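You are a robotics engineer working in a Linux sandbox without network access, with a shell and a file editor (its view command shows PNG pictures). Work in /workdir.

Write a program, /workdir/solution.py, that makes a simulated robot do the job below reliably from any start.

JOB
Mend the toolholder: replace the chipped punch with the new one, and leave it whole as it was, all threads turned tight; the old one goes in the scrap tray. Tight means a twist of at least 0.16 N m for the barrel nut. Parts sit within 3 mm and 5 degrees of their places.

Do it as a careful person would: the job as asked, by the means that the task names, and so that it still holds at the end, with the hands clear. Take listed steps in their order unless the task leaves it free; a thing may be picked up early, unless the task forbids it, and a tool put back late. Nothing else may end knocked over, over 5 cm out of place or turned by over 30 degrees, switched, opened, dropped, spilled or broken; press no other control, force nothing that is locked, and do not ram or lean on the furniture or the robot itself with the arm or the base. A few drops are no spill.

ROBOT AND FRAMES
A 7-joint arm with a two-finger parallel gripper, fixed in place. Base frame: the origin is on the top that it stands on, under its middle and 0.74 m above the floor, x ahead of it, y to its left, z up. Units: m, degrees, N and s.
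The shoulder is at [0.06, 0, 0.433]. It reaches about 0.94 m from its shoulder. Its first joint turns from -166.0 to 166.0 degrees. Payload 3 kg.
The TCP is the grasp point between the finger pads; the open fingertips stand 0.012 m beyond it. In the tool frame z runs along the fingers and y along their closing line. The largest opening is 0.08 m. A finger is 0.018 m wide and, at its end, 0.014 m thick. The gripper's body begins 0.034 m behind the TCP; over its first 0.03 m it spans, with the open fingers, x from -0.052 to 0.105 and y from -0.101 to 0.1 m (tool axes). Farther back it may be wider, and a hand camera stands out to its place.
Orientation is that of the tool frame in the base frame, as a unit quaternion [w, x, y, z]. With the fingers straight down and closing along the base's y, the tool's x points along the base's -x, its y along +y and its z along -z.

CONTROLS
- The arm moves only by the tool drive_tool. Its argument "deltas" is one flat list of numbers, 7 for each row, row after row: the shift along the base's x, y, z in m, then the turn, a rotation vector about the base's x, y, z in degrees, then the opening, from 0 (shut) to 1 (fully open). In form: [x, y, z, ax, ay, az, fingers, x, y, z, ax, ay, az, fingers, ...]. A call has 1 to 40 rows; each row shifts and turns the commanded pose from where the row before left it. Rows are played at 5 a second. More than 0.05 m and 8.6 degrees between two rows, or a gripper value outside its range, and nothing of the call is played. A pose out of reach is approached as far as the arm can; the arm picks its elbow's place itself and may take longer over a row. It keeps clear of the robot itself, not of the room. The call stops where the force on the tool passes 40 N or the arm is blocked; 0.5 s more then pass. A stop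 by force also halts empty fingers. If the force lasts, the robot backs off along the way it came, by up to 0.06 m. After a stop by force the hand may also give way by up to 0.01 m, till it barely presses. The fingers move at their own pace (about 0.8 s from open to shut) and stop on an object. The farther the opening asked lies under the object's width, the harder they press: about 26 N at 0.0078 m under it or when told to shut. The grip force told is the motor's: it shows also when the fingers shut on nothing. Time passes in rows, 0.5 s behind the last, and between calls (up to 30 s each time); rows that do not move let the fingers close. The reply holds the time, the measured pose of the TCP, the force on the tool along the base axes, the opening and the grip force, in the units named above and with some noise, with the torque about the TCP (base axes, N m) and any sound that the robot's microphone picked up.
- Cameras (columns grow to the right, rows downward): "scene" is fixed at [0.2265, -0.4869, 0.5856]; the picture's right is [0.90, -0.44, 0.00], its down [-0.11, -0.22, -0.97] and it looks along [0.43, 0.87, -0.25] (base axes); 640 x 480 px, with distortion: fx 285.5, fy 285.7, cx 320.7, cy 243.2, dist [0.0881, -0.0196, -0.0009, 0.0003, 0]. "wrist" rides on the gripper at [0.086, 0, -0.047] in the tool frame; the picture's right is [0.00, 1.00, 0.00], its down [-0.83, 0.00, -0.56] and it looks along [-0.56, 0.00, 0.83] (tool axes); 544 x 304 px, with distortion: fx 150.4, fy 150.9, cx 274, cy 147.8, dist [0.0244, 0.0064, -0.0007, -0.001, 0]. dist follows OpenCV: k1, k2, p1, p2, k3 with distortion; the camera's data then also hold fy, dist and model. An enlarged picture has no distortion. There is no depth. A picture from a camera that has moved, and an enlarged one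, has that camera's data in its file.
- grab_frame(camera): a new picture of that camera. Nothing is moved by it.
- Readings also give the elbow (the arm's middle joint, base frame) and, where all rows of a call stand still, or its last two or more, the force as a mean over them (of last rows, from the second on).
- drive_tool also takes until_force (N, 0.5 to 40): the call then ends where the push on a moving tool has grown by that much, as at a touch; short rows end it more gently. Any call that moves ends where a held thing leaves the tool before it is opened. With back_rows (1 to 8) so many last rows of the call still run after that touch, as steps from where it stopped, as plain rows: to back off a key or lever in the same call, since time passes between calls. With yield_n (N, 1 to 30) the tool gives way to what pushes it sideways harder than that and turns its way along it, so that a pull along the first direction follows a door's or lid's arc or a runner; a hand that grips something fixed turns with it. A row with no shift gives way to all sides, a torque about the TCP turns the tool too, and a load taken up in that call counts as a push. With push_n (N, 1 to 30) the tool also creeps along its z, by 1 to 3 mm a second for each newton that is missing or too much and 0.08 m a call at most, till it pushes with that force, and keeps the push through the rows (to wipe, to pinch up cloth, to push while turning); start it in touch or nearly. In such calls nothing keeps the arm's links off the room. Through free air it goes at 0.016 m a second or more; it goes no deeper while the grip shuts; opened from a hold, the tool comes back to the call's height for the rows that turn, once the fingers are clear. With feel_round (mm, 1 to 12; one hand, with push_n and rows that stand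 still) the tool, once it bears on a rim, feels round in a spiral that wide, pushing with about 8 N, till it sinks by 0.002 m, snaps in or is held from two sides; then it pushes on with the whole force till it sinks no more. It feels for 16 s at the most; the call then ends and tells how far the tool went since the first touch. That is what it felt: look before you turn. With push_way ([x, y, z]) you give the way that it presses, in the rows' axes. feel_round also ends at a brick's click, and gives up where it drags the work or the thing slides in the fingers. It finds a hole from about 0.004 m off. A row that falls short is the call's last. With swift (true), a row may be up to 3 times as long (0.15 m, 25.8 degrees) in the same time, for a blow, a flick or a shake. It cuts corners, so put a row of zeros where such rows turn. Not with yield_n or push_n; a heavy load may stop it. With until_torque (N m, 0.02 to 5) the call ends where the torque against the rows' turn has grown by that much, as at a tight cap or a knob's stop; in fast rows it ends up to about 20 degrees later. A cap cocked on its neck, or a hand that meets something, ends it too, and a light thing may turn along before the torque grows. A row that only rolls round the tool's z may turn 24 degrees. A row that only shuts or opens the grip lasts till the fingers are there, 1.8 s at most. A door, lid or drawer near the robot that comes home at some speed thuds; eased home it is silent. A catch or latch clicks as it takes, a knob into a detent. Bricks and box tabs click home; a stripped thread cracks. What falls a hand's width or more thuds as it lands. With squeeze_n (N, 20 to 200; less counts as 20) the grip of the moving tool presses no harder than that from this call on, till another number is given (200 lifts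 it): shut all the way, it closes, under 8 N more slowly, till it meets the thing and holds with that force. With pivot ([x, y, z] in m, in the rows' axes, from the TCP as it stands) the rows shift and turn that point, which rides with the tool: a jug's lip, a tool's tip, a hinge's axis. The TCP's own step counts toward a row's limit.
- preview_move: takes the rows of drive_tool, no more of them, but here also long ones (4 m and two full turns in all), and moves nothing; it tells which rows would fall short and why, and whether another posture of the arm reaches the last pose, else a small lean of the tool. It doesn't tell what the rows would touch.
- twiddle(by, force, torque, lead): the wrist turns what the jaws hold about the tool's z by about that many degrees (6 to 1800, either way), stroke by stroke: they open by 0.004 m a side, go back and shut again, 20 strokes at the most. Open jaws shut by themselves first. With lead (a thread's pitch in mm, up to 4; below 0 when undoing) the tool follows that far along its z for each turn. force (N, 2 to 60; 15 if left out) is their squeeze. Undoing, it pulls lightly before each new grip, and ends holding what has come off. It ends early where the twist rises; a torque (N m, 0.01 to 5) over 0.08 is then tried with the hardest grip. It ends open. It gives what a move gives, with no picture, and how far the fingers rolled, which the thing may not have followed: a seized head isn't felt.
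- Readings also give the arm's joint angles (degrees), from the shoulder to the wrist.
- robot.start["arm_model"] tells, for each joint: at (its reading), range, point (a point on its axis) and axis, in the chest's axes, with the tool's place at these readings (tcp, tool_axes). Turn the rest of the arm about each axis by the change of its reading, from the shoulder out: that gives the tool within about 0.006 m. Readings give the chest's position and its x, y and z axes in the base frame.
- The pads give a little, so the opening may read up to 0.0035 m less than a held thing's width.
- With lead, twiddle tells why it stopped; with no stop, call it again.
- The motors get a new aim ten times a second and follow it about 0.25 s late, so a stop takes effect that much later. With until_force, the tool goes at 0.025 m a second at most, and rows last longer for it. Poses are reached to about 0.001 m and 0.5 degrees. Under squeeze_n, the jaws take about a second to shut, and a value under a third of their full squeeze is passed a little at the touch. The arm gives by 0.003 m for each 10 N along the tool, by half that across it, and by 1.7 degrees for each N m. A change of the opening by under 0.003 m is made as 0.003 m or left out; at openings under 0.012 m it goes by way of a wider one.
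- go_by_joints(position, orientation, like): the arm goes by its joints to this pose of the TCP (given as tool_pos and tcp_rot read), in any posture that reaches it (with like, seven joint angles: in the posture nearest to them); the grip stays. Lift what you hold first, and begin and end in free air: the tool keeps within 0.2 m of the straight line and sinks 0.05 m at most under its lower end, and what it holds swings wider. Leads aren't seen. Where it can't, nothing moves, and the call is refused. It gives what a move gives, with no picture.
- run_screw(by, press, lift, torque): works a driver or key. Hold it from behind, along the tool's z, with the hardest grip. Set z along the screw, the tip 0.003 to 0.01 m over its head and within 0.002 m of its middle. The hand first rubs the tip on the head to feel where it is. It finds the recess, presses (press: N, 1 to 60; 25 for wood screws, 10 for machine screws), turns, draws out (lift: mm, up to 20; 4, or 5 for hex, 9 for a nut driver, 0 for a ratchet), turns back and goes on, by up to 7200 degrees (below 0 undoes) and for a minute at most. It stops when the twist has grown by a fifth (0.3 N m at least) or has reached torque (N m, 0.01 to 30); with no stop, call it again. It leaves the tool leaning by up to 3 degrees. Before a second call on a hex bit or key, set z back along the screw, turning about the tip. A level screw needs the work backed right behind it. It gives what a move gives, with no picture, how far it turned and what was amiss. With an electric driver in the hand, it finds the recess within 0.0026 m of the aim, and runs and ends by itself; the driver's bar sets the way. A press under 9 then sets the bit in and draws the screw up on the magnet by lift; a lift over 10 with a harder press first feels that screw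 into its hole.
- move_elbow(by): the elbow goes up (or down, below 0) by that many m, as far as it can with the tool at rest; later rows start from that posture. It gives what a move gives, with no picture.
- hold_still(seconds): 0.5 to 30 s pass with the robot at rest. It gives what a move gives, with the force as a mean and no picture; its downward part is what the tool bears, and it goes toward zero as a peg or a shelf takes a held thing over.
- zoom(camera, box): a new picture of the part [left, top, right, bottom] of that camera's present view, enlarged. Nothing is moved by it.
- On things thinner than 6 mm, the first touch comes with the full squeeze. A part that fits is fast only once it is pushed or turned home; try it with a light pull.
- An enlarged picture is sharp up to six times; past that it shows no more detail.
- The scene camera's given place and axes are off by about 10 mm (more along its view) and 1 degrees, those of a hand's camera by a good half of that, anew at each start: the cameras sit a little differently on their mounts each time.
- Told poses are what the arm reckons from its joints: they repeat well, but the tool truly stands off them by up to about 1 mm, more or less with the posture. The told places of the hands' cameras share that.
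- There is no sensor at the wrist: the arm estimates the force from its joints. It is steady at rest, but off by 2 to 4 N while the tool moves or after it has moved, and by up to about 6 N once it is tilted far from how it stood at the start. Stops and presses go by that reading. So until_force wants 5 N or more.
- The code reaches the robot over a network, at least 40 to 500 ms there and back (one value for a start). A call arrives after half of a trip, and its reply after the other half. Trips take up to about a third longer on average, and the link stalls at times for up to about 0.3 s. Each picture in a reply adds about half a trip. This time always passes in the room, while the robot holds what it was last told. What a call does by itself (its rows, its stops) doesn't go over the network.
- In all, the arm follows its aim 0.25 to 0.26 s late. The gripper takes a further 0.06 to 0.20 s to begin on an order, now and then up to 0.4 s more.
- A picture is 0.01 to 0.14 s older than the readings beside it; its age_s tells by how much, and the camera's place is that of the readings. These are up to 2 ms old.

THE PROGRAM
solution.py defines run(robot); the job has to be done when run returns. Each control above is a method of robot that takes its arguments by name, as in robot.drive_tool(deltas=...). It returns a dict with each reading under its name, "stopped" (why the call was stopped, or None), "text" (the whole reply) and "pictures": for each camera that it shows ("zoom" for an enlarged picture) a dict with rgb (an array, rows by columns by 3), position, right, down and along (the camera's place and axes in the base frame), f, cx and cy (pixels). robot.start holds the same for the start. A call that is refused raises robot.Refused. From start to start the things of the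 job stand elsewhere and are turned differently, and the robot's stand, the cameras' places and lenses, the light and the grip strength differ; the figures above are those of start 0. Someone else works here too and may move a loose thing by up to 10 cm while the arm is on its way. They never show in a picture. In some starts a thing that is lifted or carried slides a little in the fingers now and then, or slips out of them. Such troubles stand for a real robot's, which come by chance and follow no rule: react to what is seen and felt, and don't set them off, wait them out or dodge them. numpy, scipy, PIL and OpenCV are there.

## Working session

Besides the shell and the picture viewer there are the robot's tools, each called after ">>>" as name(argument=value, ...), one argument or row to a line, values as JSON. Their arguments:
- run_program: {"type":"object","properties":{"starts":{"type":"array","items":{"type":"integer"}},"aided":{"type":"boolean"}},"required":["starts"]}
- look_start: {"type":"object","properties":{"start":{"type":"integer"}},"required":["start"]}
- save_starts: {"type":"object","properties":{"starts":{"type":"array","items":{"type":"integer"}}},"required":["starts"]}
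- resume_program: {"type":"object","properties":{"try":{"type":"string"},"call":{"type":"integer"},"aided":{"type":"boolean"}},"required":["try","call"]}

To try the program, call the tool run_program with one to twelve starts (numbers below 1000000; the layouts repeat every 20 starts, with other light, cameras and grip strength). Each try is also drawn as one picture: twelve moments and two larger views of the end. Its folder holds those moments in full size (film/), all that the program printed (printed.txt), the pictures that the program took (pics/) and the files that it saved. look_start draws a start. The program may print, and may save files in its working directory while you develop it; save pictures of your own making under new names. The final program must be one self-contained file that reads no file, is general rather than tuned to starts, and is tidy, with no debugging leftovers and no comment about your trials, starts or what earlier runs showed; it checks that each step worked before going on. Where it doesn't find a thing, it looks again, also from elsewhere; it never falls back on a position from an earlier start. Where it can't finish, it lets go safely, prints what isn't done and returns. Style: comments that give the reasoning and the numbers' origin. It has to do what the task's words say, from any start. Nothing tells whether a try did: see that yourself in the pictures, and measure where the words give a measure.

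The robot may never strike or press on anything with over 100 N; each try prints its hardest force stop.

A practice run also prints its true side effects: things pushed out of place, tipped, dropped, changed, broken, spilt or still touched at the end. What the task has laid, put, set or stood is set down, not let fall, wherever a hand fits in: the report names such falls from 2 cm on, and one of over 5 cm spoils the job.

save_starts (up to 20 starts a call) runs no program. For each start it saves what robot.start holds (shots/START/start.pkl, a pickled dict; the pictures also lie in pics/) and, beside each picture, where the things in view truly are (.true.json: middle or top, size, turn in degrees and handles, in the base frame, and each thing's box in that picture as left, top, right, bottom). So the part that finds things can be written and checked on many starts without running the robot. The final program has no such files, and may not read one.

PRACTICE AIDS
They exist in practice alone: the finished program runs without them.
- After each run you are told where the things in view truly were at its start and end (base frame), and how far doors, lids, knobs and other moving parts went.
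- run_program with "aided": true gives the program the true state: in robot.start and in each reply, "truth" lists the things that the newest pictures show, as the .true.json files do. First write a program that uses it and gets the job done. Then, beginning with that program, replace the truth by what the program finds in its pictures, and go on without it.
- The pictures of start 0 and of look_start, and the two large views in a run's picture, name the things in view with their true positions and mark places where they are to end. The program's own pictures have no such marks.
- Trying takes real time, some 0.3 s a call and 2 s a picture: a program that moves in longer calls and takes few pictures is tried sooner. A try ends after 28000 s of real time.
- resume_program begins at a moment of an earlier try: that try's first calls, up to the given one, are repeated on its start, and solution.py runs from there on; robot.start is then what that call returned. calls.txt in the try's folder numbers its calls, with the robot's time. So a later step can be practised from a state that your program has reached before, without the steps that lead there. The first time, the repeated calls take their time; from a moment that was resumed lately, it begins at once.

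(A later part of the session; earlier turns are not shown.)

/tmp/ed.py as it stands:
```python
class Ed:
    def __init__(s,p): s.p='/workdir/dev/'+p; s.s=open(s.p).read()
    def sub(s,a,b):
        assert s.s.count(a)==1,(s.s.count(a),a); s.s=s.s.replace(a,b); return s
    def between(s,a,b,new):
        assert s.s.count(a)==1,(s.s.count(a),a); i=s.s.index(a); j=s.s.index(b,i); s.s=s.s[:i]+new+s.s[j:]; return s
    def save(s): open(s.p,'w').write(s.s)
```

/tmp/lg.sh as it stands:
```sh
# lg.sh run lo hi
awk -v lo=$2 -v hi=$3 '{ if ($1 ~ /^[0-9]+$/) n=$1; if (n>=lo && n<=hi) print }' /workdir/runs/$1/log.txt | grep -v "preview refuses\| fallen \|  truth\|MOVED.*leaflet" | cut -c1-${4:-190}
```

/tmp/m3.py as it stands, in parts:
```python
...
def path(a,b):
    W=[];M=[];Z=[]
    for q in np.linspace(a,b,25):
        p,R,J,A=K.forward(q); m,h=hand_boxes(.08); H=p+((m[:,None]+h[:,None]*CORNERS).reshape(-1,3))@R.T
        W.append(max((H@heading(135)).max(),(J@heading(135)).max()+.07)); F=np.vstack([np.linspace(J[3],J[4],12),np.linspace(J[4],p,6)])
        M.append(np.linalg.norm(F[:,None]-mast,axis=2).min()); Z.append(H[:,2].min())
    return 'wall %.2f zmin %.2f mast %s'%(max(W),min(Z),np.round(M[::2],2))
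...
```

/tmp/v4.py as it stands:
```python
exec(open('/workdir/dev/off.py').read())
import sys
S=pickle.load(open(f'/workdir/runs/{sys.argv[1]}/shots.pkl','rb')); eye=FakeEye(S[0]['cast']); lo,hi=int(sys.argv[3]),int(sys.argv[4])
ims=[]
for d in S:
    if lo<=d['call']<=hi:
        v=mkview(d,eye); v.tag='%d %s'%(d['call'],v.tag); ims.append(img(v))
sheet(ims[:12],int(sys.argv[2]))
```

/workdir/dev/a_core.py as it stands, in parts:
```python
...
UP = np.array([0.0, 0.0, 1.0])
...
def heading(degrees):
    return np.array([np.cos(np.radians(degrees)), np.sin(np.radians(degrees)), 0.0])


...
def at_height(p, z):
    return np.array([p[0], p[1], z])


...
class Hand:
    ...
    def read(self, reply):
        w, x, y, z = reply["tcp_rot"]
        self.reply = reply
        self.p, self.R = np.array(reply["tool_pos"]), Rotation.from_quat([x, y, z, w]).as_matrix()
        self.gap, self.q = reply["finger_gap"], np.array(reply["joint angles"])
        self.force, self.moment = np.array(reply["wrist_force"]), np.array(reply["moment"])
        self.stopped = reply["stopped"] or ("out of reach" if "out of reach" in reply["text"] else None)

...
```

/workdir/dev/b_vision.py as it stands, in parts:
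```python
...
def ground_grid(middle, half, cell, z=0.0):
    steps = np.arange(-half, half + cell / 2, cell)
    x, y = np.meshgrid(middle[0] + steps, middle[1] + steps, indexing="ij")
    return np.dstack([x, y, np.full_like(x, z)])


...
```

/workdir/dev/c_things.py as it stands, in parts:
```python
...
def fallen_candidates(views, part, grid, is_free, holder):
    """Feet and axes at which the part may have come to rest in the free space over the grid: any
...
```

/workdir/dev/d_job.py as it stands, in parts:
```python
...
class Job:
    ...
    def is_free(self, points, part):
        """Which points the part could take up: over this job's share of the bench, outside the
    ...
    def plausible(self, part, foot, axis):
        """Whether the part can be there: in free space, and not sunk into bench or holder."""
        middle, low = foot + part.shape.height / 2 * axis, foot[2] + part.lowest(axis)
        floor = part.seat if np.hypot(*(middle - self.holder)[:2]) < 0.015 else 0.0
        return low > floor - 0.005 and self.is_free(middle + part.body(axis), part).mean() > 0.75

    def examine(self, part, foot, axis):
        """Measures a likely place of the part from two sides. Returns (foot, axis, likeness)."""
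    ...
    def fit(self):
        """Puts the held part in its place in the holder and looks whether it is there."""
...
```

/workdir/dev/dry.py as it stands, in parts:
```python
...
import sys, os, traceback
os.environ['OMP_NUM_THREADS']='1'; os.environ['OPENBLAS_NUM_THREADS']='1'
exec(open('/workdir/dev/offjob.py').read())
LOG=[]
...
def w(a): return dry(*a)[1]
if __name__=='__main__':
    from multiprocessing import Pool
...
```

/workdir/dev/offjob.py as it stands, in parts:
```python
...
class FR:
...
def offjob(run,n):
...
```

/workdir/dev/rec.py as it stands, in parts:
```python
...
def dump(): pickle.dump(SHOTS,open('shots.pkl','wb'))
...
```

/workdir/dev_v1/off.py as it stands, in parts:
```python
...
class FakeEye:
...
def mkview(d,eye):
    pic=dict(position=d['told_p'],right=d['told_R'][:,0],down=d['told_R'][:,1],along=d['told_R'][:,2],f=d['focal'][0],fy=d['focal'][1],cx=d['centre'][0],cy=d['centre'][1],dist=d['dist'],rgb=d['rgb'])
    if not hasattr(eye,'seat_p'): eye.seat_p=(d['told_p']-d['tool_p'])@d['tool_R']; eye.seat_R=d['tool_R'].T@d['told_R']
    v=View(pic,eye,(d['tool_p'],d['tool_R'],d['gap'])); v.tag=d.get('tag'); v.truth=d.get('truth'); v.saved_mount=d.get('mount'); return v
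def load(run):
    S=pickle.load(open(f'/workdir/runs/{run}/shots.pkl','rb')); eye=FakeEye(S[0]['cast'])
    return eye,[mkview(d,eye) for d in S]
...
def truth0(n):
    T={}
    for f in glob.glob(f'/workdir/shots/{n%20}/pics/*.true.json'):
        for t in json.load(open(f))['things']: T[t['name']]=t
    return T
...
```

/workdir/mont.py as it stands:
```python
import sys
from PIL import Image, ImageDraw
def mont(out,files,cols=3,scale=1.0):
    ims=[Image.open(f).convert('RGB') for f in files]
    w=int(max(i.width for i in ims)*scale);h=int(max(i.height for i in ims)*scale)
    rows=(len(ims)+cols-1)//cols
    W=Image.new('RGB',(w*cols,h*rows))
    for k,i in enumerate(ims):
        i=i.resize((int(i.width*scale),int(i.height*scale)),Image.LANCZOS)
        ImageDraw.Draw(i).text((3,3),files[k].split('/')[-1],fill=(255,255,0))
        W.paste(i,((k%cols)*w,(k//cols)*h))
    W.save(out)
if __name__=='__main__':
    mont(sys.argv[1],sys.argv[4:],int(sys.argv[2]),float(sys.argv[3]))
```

```bash
cd /workdir && for r in runs/02[0-7]_*; do [ -f $r/log.txt ] && awk -v r=$r '/ gripped /{p=$4" "$5; c=$1} /STOP.*left the tool/ && !/FORCED/{print r, p, "call+"($2-c), $(NF-2),$(NF-1),$NF}' $r/log.txt | head -5; done; echo; grep -H "not where it was" runs/02[5-7]*/log.txt | cut -c1-120 | head -12; sh /tmp/lg.sh 027_start113 160 260 170 | head -40
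```

```text
runs/020_start15 punch collar call+-139 [0.2046, 0.5161, 0.135]
runs/020_start16 stripper nose call+-172 [0.0641, 0.5852, 0.0489]
runs/020_start28 stripper nose call+-64 [0.2194, 0.622, 0.1424]
runs/020_start29 stripper spring call+-156 [0.2197, 0.5223, 0.0495]
runs/025_start14 chipped punch call+-138 [0.3468, 0.6356, 0.1754]
runs/025_start14 stripper nose call+-256 [0.0902, 0.5312, 0.0485]
runs/025_start14 stripper nose call+-282 [0.0913, 0.5302, 0.0493]
runs/025_start15 punch collar call+-167 [0.2146, 0.5166, 0.1155]
runs/025_start16 stripper nose call+-81 [0.1647, 0.479, 0.1441]
runs/025_start26 barrel nut call+-36 [0.2896, 0.551, 0.1752]
runs/025_start28 barrel nut call+-36 [0.2185, 0.6225, 0.1758]
runs/025_start28 barrel nut call+-249 [0.1494, 0.653, 0.0802]
runs/025_start4 stripper spring call+-190 [0.0233, 0.4498, 0.1479]
runs/026_start110 stripper spring call+4 [0.4246, 0.2755, 0.1473]
runs/026_start110 stripper spring call+4 [0.4325, 0.2843, 0.1477]
runs/027_start115 stripper spring call+1 [0.1236, 0.5181, 0.0486]
runs/027_start121 barrel nut call+30 [0.2194, 0.6223, 0.1333]

runs/025_start16/log.txt:234 363.0 TROUBLE the barrel nut is not where it was
runs/025_start8/log.txt:185 309.6 TROUBLE the stripper spring is not where it was
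runs/026_start101/log.txt:239 395.0 TROUBLE the stripper nose is not where it was
runs/026_start107/log.txt:410 682.5 TROUBLE the stripper nose is not where it was
runs/027_start116/log.txt:193 287.6 TROUBLE the punch collar is not where it was
runs/027_start118/log.txt:503 833.2 TROUBLE the chipped punch is not where it was
runs/027_start118/log.txt:1168 1910.2 TROUBLE the chipped punch is not where it was
runs/027_start118/log.txt:12015 19854.8 TROUBLE the chipped punch is not where it was
runs/027_start121/log.txt:266 419.5 TROUBLE the punch collar is not where it was
161 274.3 held new punch foot [14.2903 -0.2124 53.7448] lean -15.12 change [-0.3441  0.2158 -0.6203 -0.117 ] like 0.63 gap 0.0115
161 274.3 plan new punch (0.0241, 150.0, -15.117020521272249)
      STOP 164 FORCED: the held thing left the tool 0.0 [0.2562, 0.5868, 0.1038]
164 282.9 TROUBLE a part slipped out of the fingers
168 286.9 fitted new punch [ 0.0875 -0.1859 -0.2523] like 0.02
171 291.0 fitted new punch [ 0.0303 -0.0583 -0.1266] like 0.06
174 295.1 fitted new punch [ 0.1821 -0.1952 -0.3117] like 0.02
183 307.0 searching new punch [0.2559, 0.587, 0.0]
189 316.2 examined new punch [0.259  0.6077 0.0419] [-0.7575  0.402  -0.5144] 0.2493
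195 324.5 examined new punch [0.2668 0.6002 0.0639] [-0.5979  0.3678 -0.7122] 0.273
201 332.9 examined new punch [0.2721 0.5988 0.0406] [-0.788   0.4538 -0.416 ] 0.207
210 345.5 searching new punch [0.0759, 0.587, 0.0]
219 359.0 searching new punch [0.2559, 0.407, 0.0]
228 372.9 searching new punch [0.2559, 0.767, 0.0]
237 386.3 searching new punch [0.4359, 0.587, 0.0]
246 401.1 searching new punch [0.0759, 0.407, 0.0]
255 414.8 searching new punch [0.0759, 0.767, 0.0]
```

```bash
cd /workdir && sh /tmp/lg.sh 027_start120 128 200 170 | head -40; grep -h " fallen \|truth" runs/027_start113/log.txt | awk '$1==183 || /truth new/' | head -24| cut -c1-150; python3 /tmp/v4.py 027_start113 3 175 190; cp /tmp/a.png /tmp/b.png;  python3 /tmp/v4.py 027_start120 3 148 166; python3 mont.py /tmp/a.png 1 1 /tmp/b.png /tmp/a.png
```

```text
131 231.6 gripped chipped punch 0.0109 44.1 [0.2699 0.4625 0.2   ] None
      STOP 133 FORCED: the held thing left the tool 0.0 [0.1486, 0.4813, 0.1078]
133 234.9 TROUBLE a part slipped out of the fingers
137 239.4 fitted chipped punch [-0.2536  0.2332 -0.2718] like 0.39
137 239.4 plan grip chipped punch (0.024990000000000002, 230.0, 60, 0.028, 0.05) 1
142 248.7 gripped chipped punch 0.0109 43.4 [ 0.1699 -0.0375 -0.2   ] None
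144 250.4 held chipped punch foot [-43.723   -0.6129  23.852 ] lean 59.91 change [-0.5554 -0.4593 -0.9783 -0.0933] like 0.53 gap 0.0109
144 250.4 plan chipped punch (0.011458870438367966, 216.255472543978, -0.09328851459867593)
      STOP 147 FORCED: the held thing left the tool 0.0 [0.2524, 0.5066, 0.176]
147 256.8 TROUBLE a part slipped out of the fingers
157 268.7 searching chipped punch [0.2146, 0.4747, 0.0]
163 284.9 examined chipped punch [0.161  0.4155 0.0054] [-0.6061 -0.0083  0.7953] 0.1866
169 296.0 examined chipped punch [0.0956 0.4194 0.0045] [0.9217 0.0085 0.3878] 0.1722
175 307.2 examined chipped punch [0.1009 0.4139 0.0327] [ 0.9404  0.0355 -0.3383] 0.2115
178 311.3 UNWIND [  3.1  20.7  85.4 136.8 -29.8  45.5 -93. ]
188 324.4 searching chipped punch [0.0346, 0.4747, 0.0]
194 339.4 examined chipped punch [0.1444 0.417  0.0044] [-0.6808  0.011   0.7324] 0.126
200 350.6 examined chipped punch [0.1599 0.4155 0.0082] [-0.9009  0.0071  0.4341] 0.213
          truth new punch [0.456, 0.725, 0.05] tilt 0 yaw 58.0
          truth new punch [0.457, 0.725, 0.079] tilt 0 yaw 58.0
          truth new punch [0.235, 0.619, 0.027] tilt 126 yaw -104.0
          truth new punch [0.235, 0.619, 0.027] tilt 126 yaw -104.0
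          truth new punch [0.235, 0.619, 0.027] tilt 126 yaw -104.0
183 307.0 fallen new punch [0.2611 0.6081 0.0367] [-0.7871  0.4146 -0.4567] 0.2765
183 307.0 fallen new punch [0.2215 0.629  0.0056] [ 0.5567 -0.3562  0.7505] 0.2466
183 307.0 fallen new punch [0.2723 0.5984 0.0398] [-0.7826  0.4662 -0.4125] 0.239
183 307.0 fallen new punch [0.2051 0.6387 0.012 ] [ 0.8073 -0.4709  0.3557] 0.1957
          truth new punch [0.235, 0.619, 0.027] tilt 126 yaw -104.0
          truth new punch [0.235, 0.619, 0.027] tilt 126 yaw -104.0
          truth new punch [0.235, 0.619, 0.027] tilt 126 yaw -104.0
          truth new punch [0.235, 0.619, 0.027] tilt 126 yaw -104.0
          truth new punch [0.235, 0.619, 0.027] tilt 126 yaw -104.0
          truth new punch [0.235, 0.619, 0.027] tilt 126 yaw -104.0
```

View /tmp/a.png

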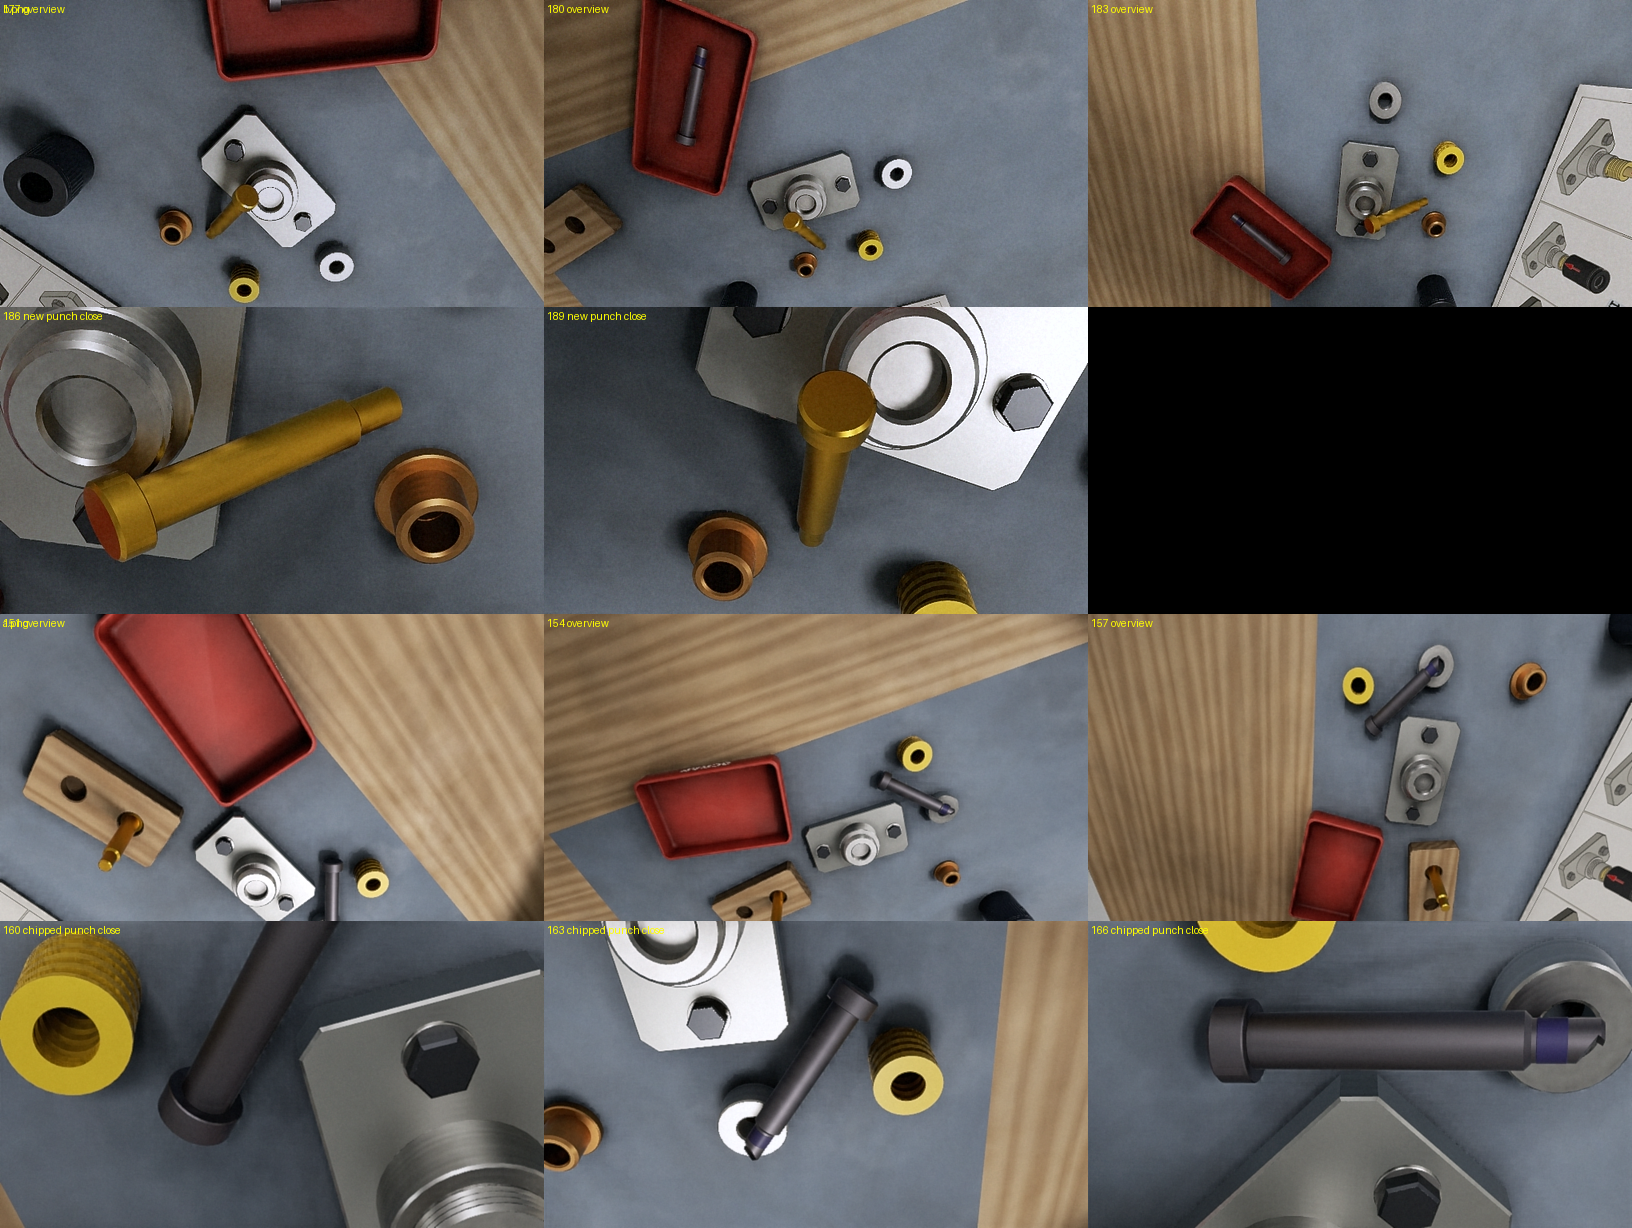

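```bash
cd /workdir && cat > /tmp/ex.py <<'EOF'
# extract search cases (first two tiles after each mishap) into small pickles
import pickle,glob,re,os,numpy as np
os.makedirs('/workdir/cases',exist_ok=True); import sys
for run in sorted(glob.glob('/workdir/runs/'+sys.argv[1])):
    try: S=pickle.load(open(run+'/shots.pkl','rb'))
    except Exception: continue
    L=open(run+'/log.txt').read().split('\n'); marks={}
    fresh=False; n=0
    for i,l in enumerate(L):
        for key in('holder','tray','block'):
            m=re.match(r' *\d+ +[\d.]+ %s \[([^\]]*)\]'%key,l)
            if m: marks[key]=np.array(m.group(1).split(),float)
        if 'TROUBLE' in l: fresh=True
        m=re.match(r' *(\d+) +[\d.]+ searching (\w+ \w+) (\[.*\])',l)
        if m and fresh:
            fresh=False; c=int(m.group(1)); name=m.group(2); mid=np.array(eval(m.group(3)))
            ov=[d for d in S if d['tag']=='overview' and d['call']<=c][-3:]
            cl=[]
            for d in S:
                if d['call']>c:
                    if d['tag']!=name+' close' or len(cl)==2: break
                    cl.append(d)
            T=(cl or ov)[-1]['truth']
            key=(name,tuple(np.round(T[name]['centre'],2)))
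            if key==marks.get('last'): continue
            marks['last']=key; n+=1
            pickle.dump(dict(ov=ov,cl=cl,name=name,mid=mid,truth=T,**marks),open('/workdir/cases/%s_%d.pkl'%(os.path.basename(run),c),'wb'))
EOF
python3 /tmp/ex.py "02[567]_*"; cat > dev/cases.py <<'EOF'
# offline test of the search on recorded cases: cases.py [filter]
import os; os.environ['OMP_NUM_THREADS']='1'; os.environ['OPENBLAS_NUM_THREADS']='1'
exec(open('/workdir/dev/offjob.py').read()); cv2.setNumThreads(1)
def note(*a): pass
def case(f):
    C=pickle.load(open(f,'rb')); n=int(f.split('start')[1].split('_')[0]); job=Job(FR(n)); eye=FakeEye(C['ov'][0]['cast']); eye.mount=C['ov'][0]['mount']; eye.doubt=.002
    job.plate=C['holder']; job.holder=at_height(C['holder'],0); job.tray=C['tray']; job.block=C['block']; job.grid=ground_grid(job.holder,.55,.005); job.own_ground=np.ones(job.grid.shape[:2],bool)
    L=truth0(n).get('leaflet'); job.leaflet=np.array([9,9,0.])
    for p in job.parts:
        t=C['truth'].get(p.name); p.foot=np.array(t['centre'])-p.shape.height/2*UP if t and t.get('tilt',0)<5 else np.array([5,5,0.])
    part=[p for p in job.parts if p.name==C['name']][0]
    return job,part,[mkview(d,eye) for d in C['ov']],[mkview(d,eye) for d in C['cl']],C
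def err(part,foot,axis,t):
    tilt=np.degrees(np.arccos(np.clip(axis[2],-1,1))); d=abs(tilt-t['tilt']); d=min(d,abs(180-tilt-t['tilt'])) if part.shape.bore else d
    return '%3.0fmm/%3.0f'%(1000*np.linalg.norm(foot+part.shape.height/2*axis-t['centre']),d)
def one(f):
    job,part,ov,cl,C=case(f); t=C['truth'][part.name]; t0=time.time()
    poses=[p for p in fallen_candidates(ov,part,ground_grid(C['mid'],.132,.003),lambda p:job.is_free(p,part),job.holder) if job.plausible(part,*p)][:3]
    s='%-18s %-7s z%.3f t%3d off%3.0f %2.0fs | '%(os.path.basename(f)[:-4].replace('start',''),part.name[:3]+part.name.split()[1][:3],t['centre'][2],t['tilt'],1000*np.abs((t['centre']-C['mid'])[:2]).max(),time.time()-t0)+' '.join(err(part,*p,t) for p in poses)
    if poses and cl:
        job.close_views=lambda *a:iter(cl); t0=time.time(); fit=job.examine(part,*poses[0]) if job.examine.__code__.co_argcount==4 else job.examine(part,*poses[0],ov); s+=' || %s like %.2f %.0fs'%(err(part,*fit[:2],t),fit[2],time.time()-t0)
    return s
if __name__=='__main__':
    from multiprocessing import Pool
    F=[f for f in sorted(glob.glob('/workdir/cases/*.pkl')) if eval(sys.argv[1],dict(f=f,name=pickle.load(open(f,'rb'))['name']))]
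    with Pool(2) as P:
        for r in P.imap(one,F): print(r,flush=True)
EOF
ls cases | wc -l; time python3 dev/cases.py "True"
```

```text
27
026_100_668        barnut  z0.021 t 90 off280  5s | 417mm/ 23 419mm/ 24 312mm/  4
026_101_249        strnos  z0.011 t  0 off 48  2s |   2mm/  1   6mm/178   5mm/ 34 ||   0mm/  0 like 0.83 0s
026_101_289        barnut  z0.029 t  0 off  1  7s |   1mm/  1   1mm/179   5mm/ 10 ||   1mm/  1 like 0.71 0s
026_102_163        strspr  z0.013 t 90 off331  1s | 
026_103_249        puncol  z0.015 t 90 off182  6s | 326mm/ 21 321mm/ 22 324mm/ 22 || 326mm/ 21 like 0.00 0s
026_104_451        newpun  z0.019 t 95 off 34  1s | 
026_104_638        newpun  z0.013 t 84 off 66  1s | 
026_107_420        strnos  z0.011 t  0 off 73  2s |   3mm/ 12   7mm/179   6mm/ 42 ||   1mm/  9 like 0.43 0s
026_110_516        barnut  z0.029 t  0 off177  3s | 232mm/ 93 239mm/ 87 235mm/179 || 229mm/ 83 like 0.28 0s
026_111_213        puncol  z0.007 t180 off134  7s | 256mm/ 66 157mm/ 68 157mm/ 70 || 256mm/ 66 like 0.00 0s
027_113_183        newpun  z0.027 t126 off 32  2s |   8mm/  8  13mm/ 85   7mm/ 12 ||   6mm/  5 like 0.38 1s
027_114_139        puncol  z0.007 t  0 off  1  6s |   1mm/  1   1mm/  1   4mm/ 29 ||   0mm/  1 like 0.77 0s
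027_115_147        chipun  z0.011 t 93 off 31  2s |   3mm/  0  14mm/ 26   7mm/  3 ||   2mm/  0 like 0.60 0s
027_115_194        puncol  z0.007 t  0 off  7  6s |   1mm/  1   2mm/  1   5mm/ 37 ||   2mm/  3 like 0.67 0s
027_115_239        strspr  z0.012 t  0 off  3  2s |   2mm/  3   2mm/  2   3mm/ 37 ||   2mm/  2 like 0.72 0s
027_116_153        chipun  z0.011 t 93 off 31  2s |   2mm/  0   2mm/  4   9mm/ 25 ||   2mm/  0 like 0.45 0s
027_116_204        puncol  z0.007 t  0 off 50  6s |   1mm/  1   1mm/  4   6mm/ 36 ||   1mm/  1 like 0.68 0s
027_117_186        newpun  z0.007 t 93 off 75  2s |   4mm/  1  14mm/ 19   4mm/  4 ||   1mm/  1 like 0.74 0s
027_119_113        strspr  z0.012 t  0 off  1  2s |   2mm/  3   2mm/  1   6mm/ 32 ||   0mm/  1 like 0.53 0s
027_119_229        strspr  z0.013 t 90 off 58  2s |   3mm/  2   3mm/  1   3mm/ 20 ||   1mm/  2 like 0.42 0s
027_120_157        chipun  z0.016 t 79 off 92  7s |  24mm/ 40  11mm/ 11  14mm/ 31 ||  25mm/ 42 like 0.19 0s
027_121_127        strspr  z0.012 t  0 off  1  2s |   1mm/  2   1mm/  2   4mm/ 25 ||   1mm/  1 like 0.86 0s
027_121_201        puncol  z0.015 t 90 off157  7s | 241mm/ 32 227mm/ 24 222mm/ 21 || 241mm/ 32 like 0.00 0s
027_121_280        puncol  z0.007 t180 off  8  6s |   1mm/ 11   1mm/  1   4mm/ 36 ||   0mm/  1 like 0.72 0s
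027_122_192        puncol  z0.007 t  0 off  2  6s |   3mm/ 18   2mm/  9   2mm/  1 ||   2mm/  1 like 0.77 0s
027_122_242        strspr  z0.012 t  0 off  6  2s |   3mm/  6   2mm/  1   8mm/ 38 ||   2mm/  0 like 0.90 0s
027_123_181        chipun  z0.011 t 93 off 21  2s |   2mm/  2   3mm/  4  10mm/ 18 ||   2mm/  1 like 0.52 1s
real	0m53.760s
user	1m41.227s
sys	0m1.217s
```

```bash
cd /workdir && cat > /tmp/e2.py <<'EOF'
exec(open('/tmp/ed.py').read())
e=Ed('c_things.py')
e.between('''    for rise, step in ((90, 360)''','''            low = middles''','''    # The longer the part, the finer its direction has to be tried.
    rings = int(np.clip(part.shape.height / 0.008, 4, 10))
    for rise in np.linspace(-90, 90, 2 * rings + 1):
        for turn in np.linspace(0, 360, max(1, round((4 * rings if rise else 40) * np.cos(np.radians(rise)))), endpoint=False):
            axis = np.cos(np.radians(rise)) * heading(turn) + np.sin(np.radians(rise)) * UP
''')
e.save()
EOF
python3 /tmp/e2.py; time python3 dev/cases.py "'_100_' not in f and '_102_' not in f and '_103_' not in f and '_110_' not in f and '_111_' not in f and '121_201' not in f"; python3 /tmp/v4.py 026_start104 3 442 460
```

```text
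026_100_668        barnut  z0.021 t 90 off280 11s | 419mm/ 25 418mm/ 25 420mm/ 17
026_101_249        strnos  z0.011 t  0 off 48  2s |   2mm/  1   6mm/178   6mm/132 ||   0mm/  0 like 0.83 0s
026_101_289        barnut  z0.029 t  0 off  1 17s |   1mm/  1   1mm/179  10mm/ 24 ||   1mm/  1 like 0.71 1s
026_102_163        strspr  z0.013 t 90 off331  1s | 
026_103_249        puncol  z0.015 t 90 off182  7s | 325mm/ 23 317mm/ 23 324mm/ 21 || 325mm/ 23 like 0.00 0s
026_104_451        newpun  z0.019 t 95 off 34  1s | 
026_104_638        newpun  z0.013 t 84 off 66  1s | 
026_107_420        strnos  z0.011 t  0 off 73  2s |   3mm/  4   7mm/179   7mm/133 ||   1mm/  1 like 0.67 0s
026_110_516        barnut  z0.029 t  0 off177  6s | 232mm/100 235mm/179 238mm/157 || 230mm/ 96 like 0.21 0s
026_111_213        puncol  z0.007 t180 off134  7s | 156mm/ 68 157mm/ 69   5mm/ 19 || 156mm/ 68 like 0.00 0s
027_113_183        newpun  z0.027 t126 off 32  4s |   2mm/  0   3mm/  8   6mm/  8 ||   1mm/  0 like 0.66 1s
027_114_139        puncol  z0.007 t  0 off  1  6s |   1mm/  1   3mm/ 16   2mm/ 21 ||   0mm/  1 like 0.77 0s
027_115_147        chipun  z0.011 t 93 off 31  3s |   4mm/  9   2mm/  6  16mm/ 33 ||   2mm/  0 like 0.60 0s
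027_115_194        puncol  z0.007 t  0 off  7  6s |   1mm/  1   3mm/ 19   2mm/ 20 ||   2mm/  3 like 0.67 0s
027_115_239        strspr  z0.012 t  0 off  3  2s |   4mm/ 13   2mm/  2   5mm/ 20 ||   2mm/  4 like 0.59 0s
027_116_153        chipun  z0.011 t 93 off 31  2s |   2mm/  0   8mm/ 14   1mm/  5 ||   2mm/  0 like 0.45 0s
027_116_204        puncol  z0.007 t  0 off 50  6s |   1mm/  1   1mm/  4   8mm/ 46 ||   1mm/  1 like 0.68 0s
027_117_186        newpun  z0.007 t 93 off 75  4s |   4mm/  1   3mm/  7  11mm/ 16 ||   1mm/  1 like 0.74 1s
027_119_113        strspr  z0.012 t  0 off  1  2s |   1mm/  1   2mm/  1   4mm/ 20 ||   0mm/  1 like 0.53 0s
027_119_229        strspr  z0.013 t 90 off 58  2s |   2mm/  2   3mm/  1   5mm/  1 ||   1mm/  3 like 0.43 0s
027_120_157        chipun  z0.016 t 79 off 92 22s |  24mm/ 40  17mm/ 40  11mm/  9 ||  24mm/ 41 like 0.24 0s
027_121_127        strspr  z0.012 t  0 off  1  2s |   1mm/  2   1mm/  2   4mm/ 20 ||   1mm/  1 like 0.86 0s
027_121_280        puncol  z0.007 t180 off  8  6s |   1mm/  1   2mm/ 16   3mm/ 19 ||   0mm/  1 like 0.71 0s
027_122_192        puncol  z0.007 t  0 off  2  6s |   3mm/ 13   3mm/ 16   3mm/ 21 ||   2mm/  0 like 0.77 0s
027_122_242        strspr  z0.012 t  0 off  6  2s |   2mm/  1   2mm/  1   6mm/ 22 ||   2mm/  0 like 0.90 0s
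027_123_181        chipun  z0.011 t 93 off 21  3s |   1mm/  1   6mm/ 15   6mm/  3 ||   2mm/  1 like 0.52 0s
real	1m13.399s
user	2m21.644s
sys	0m1.419s
```

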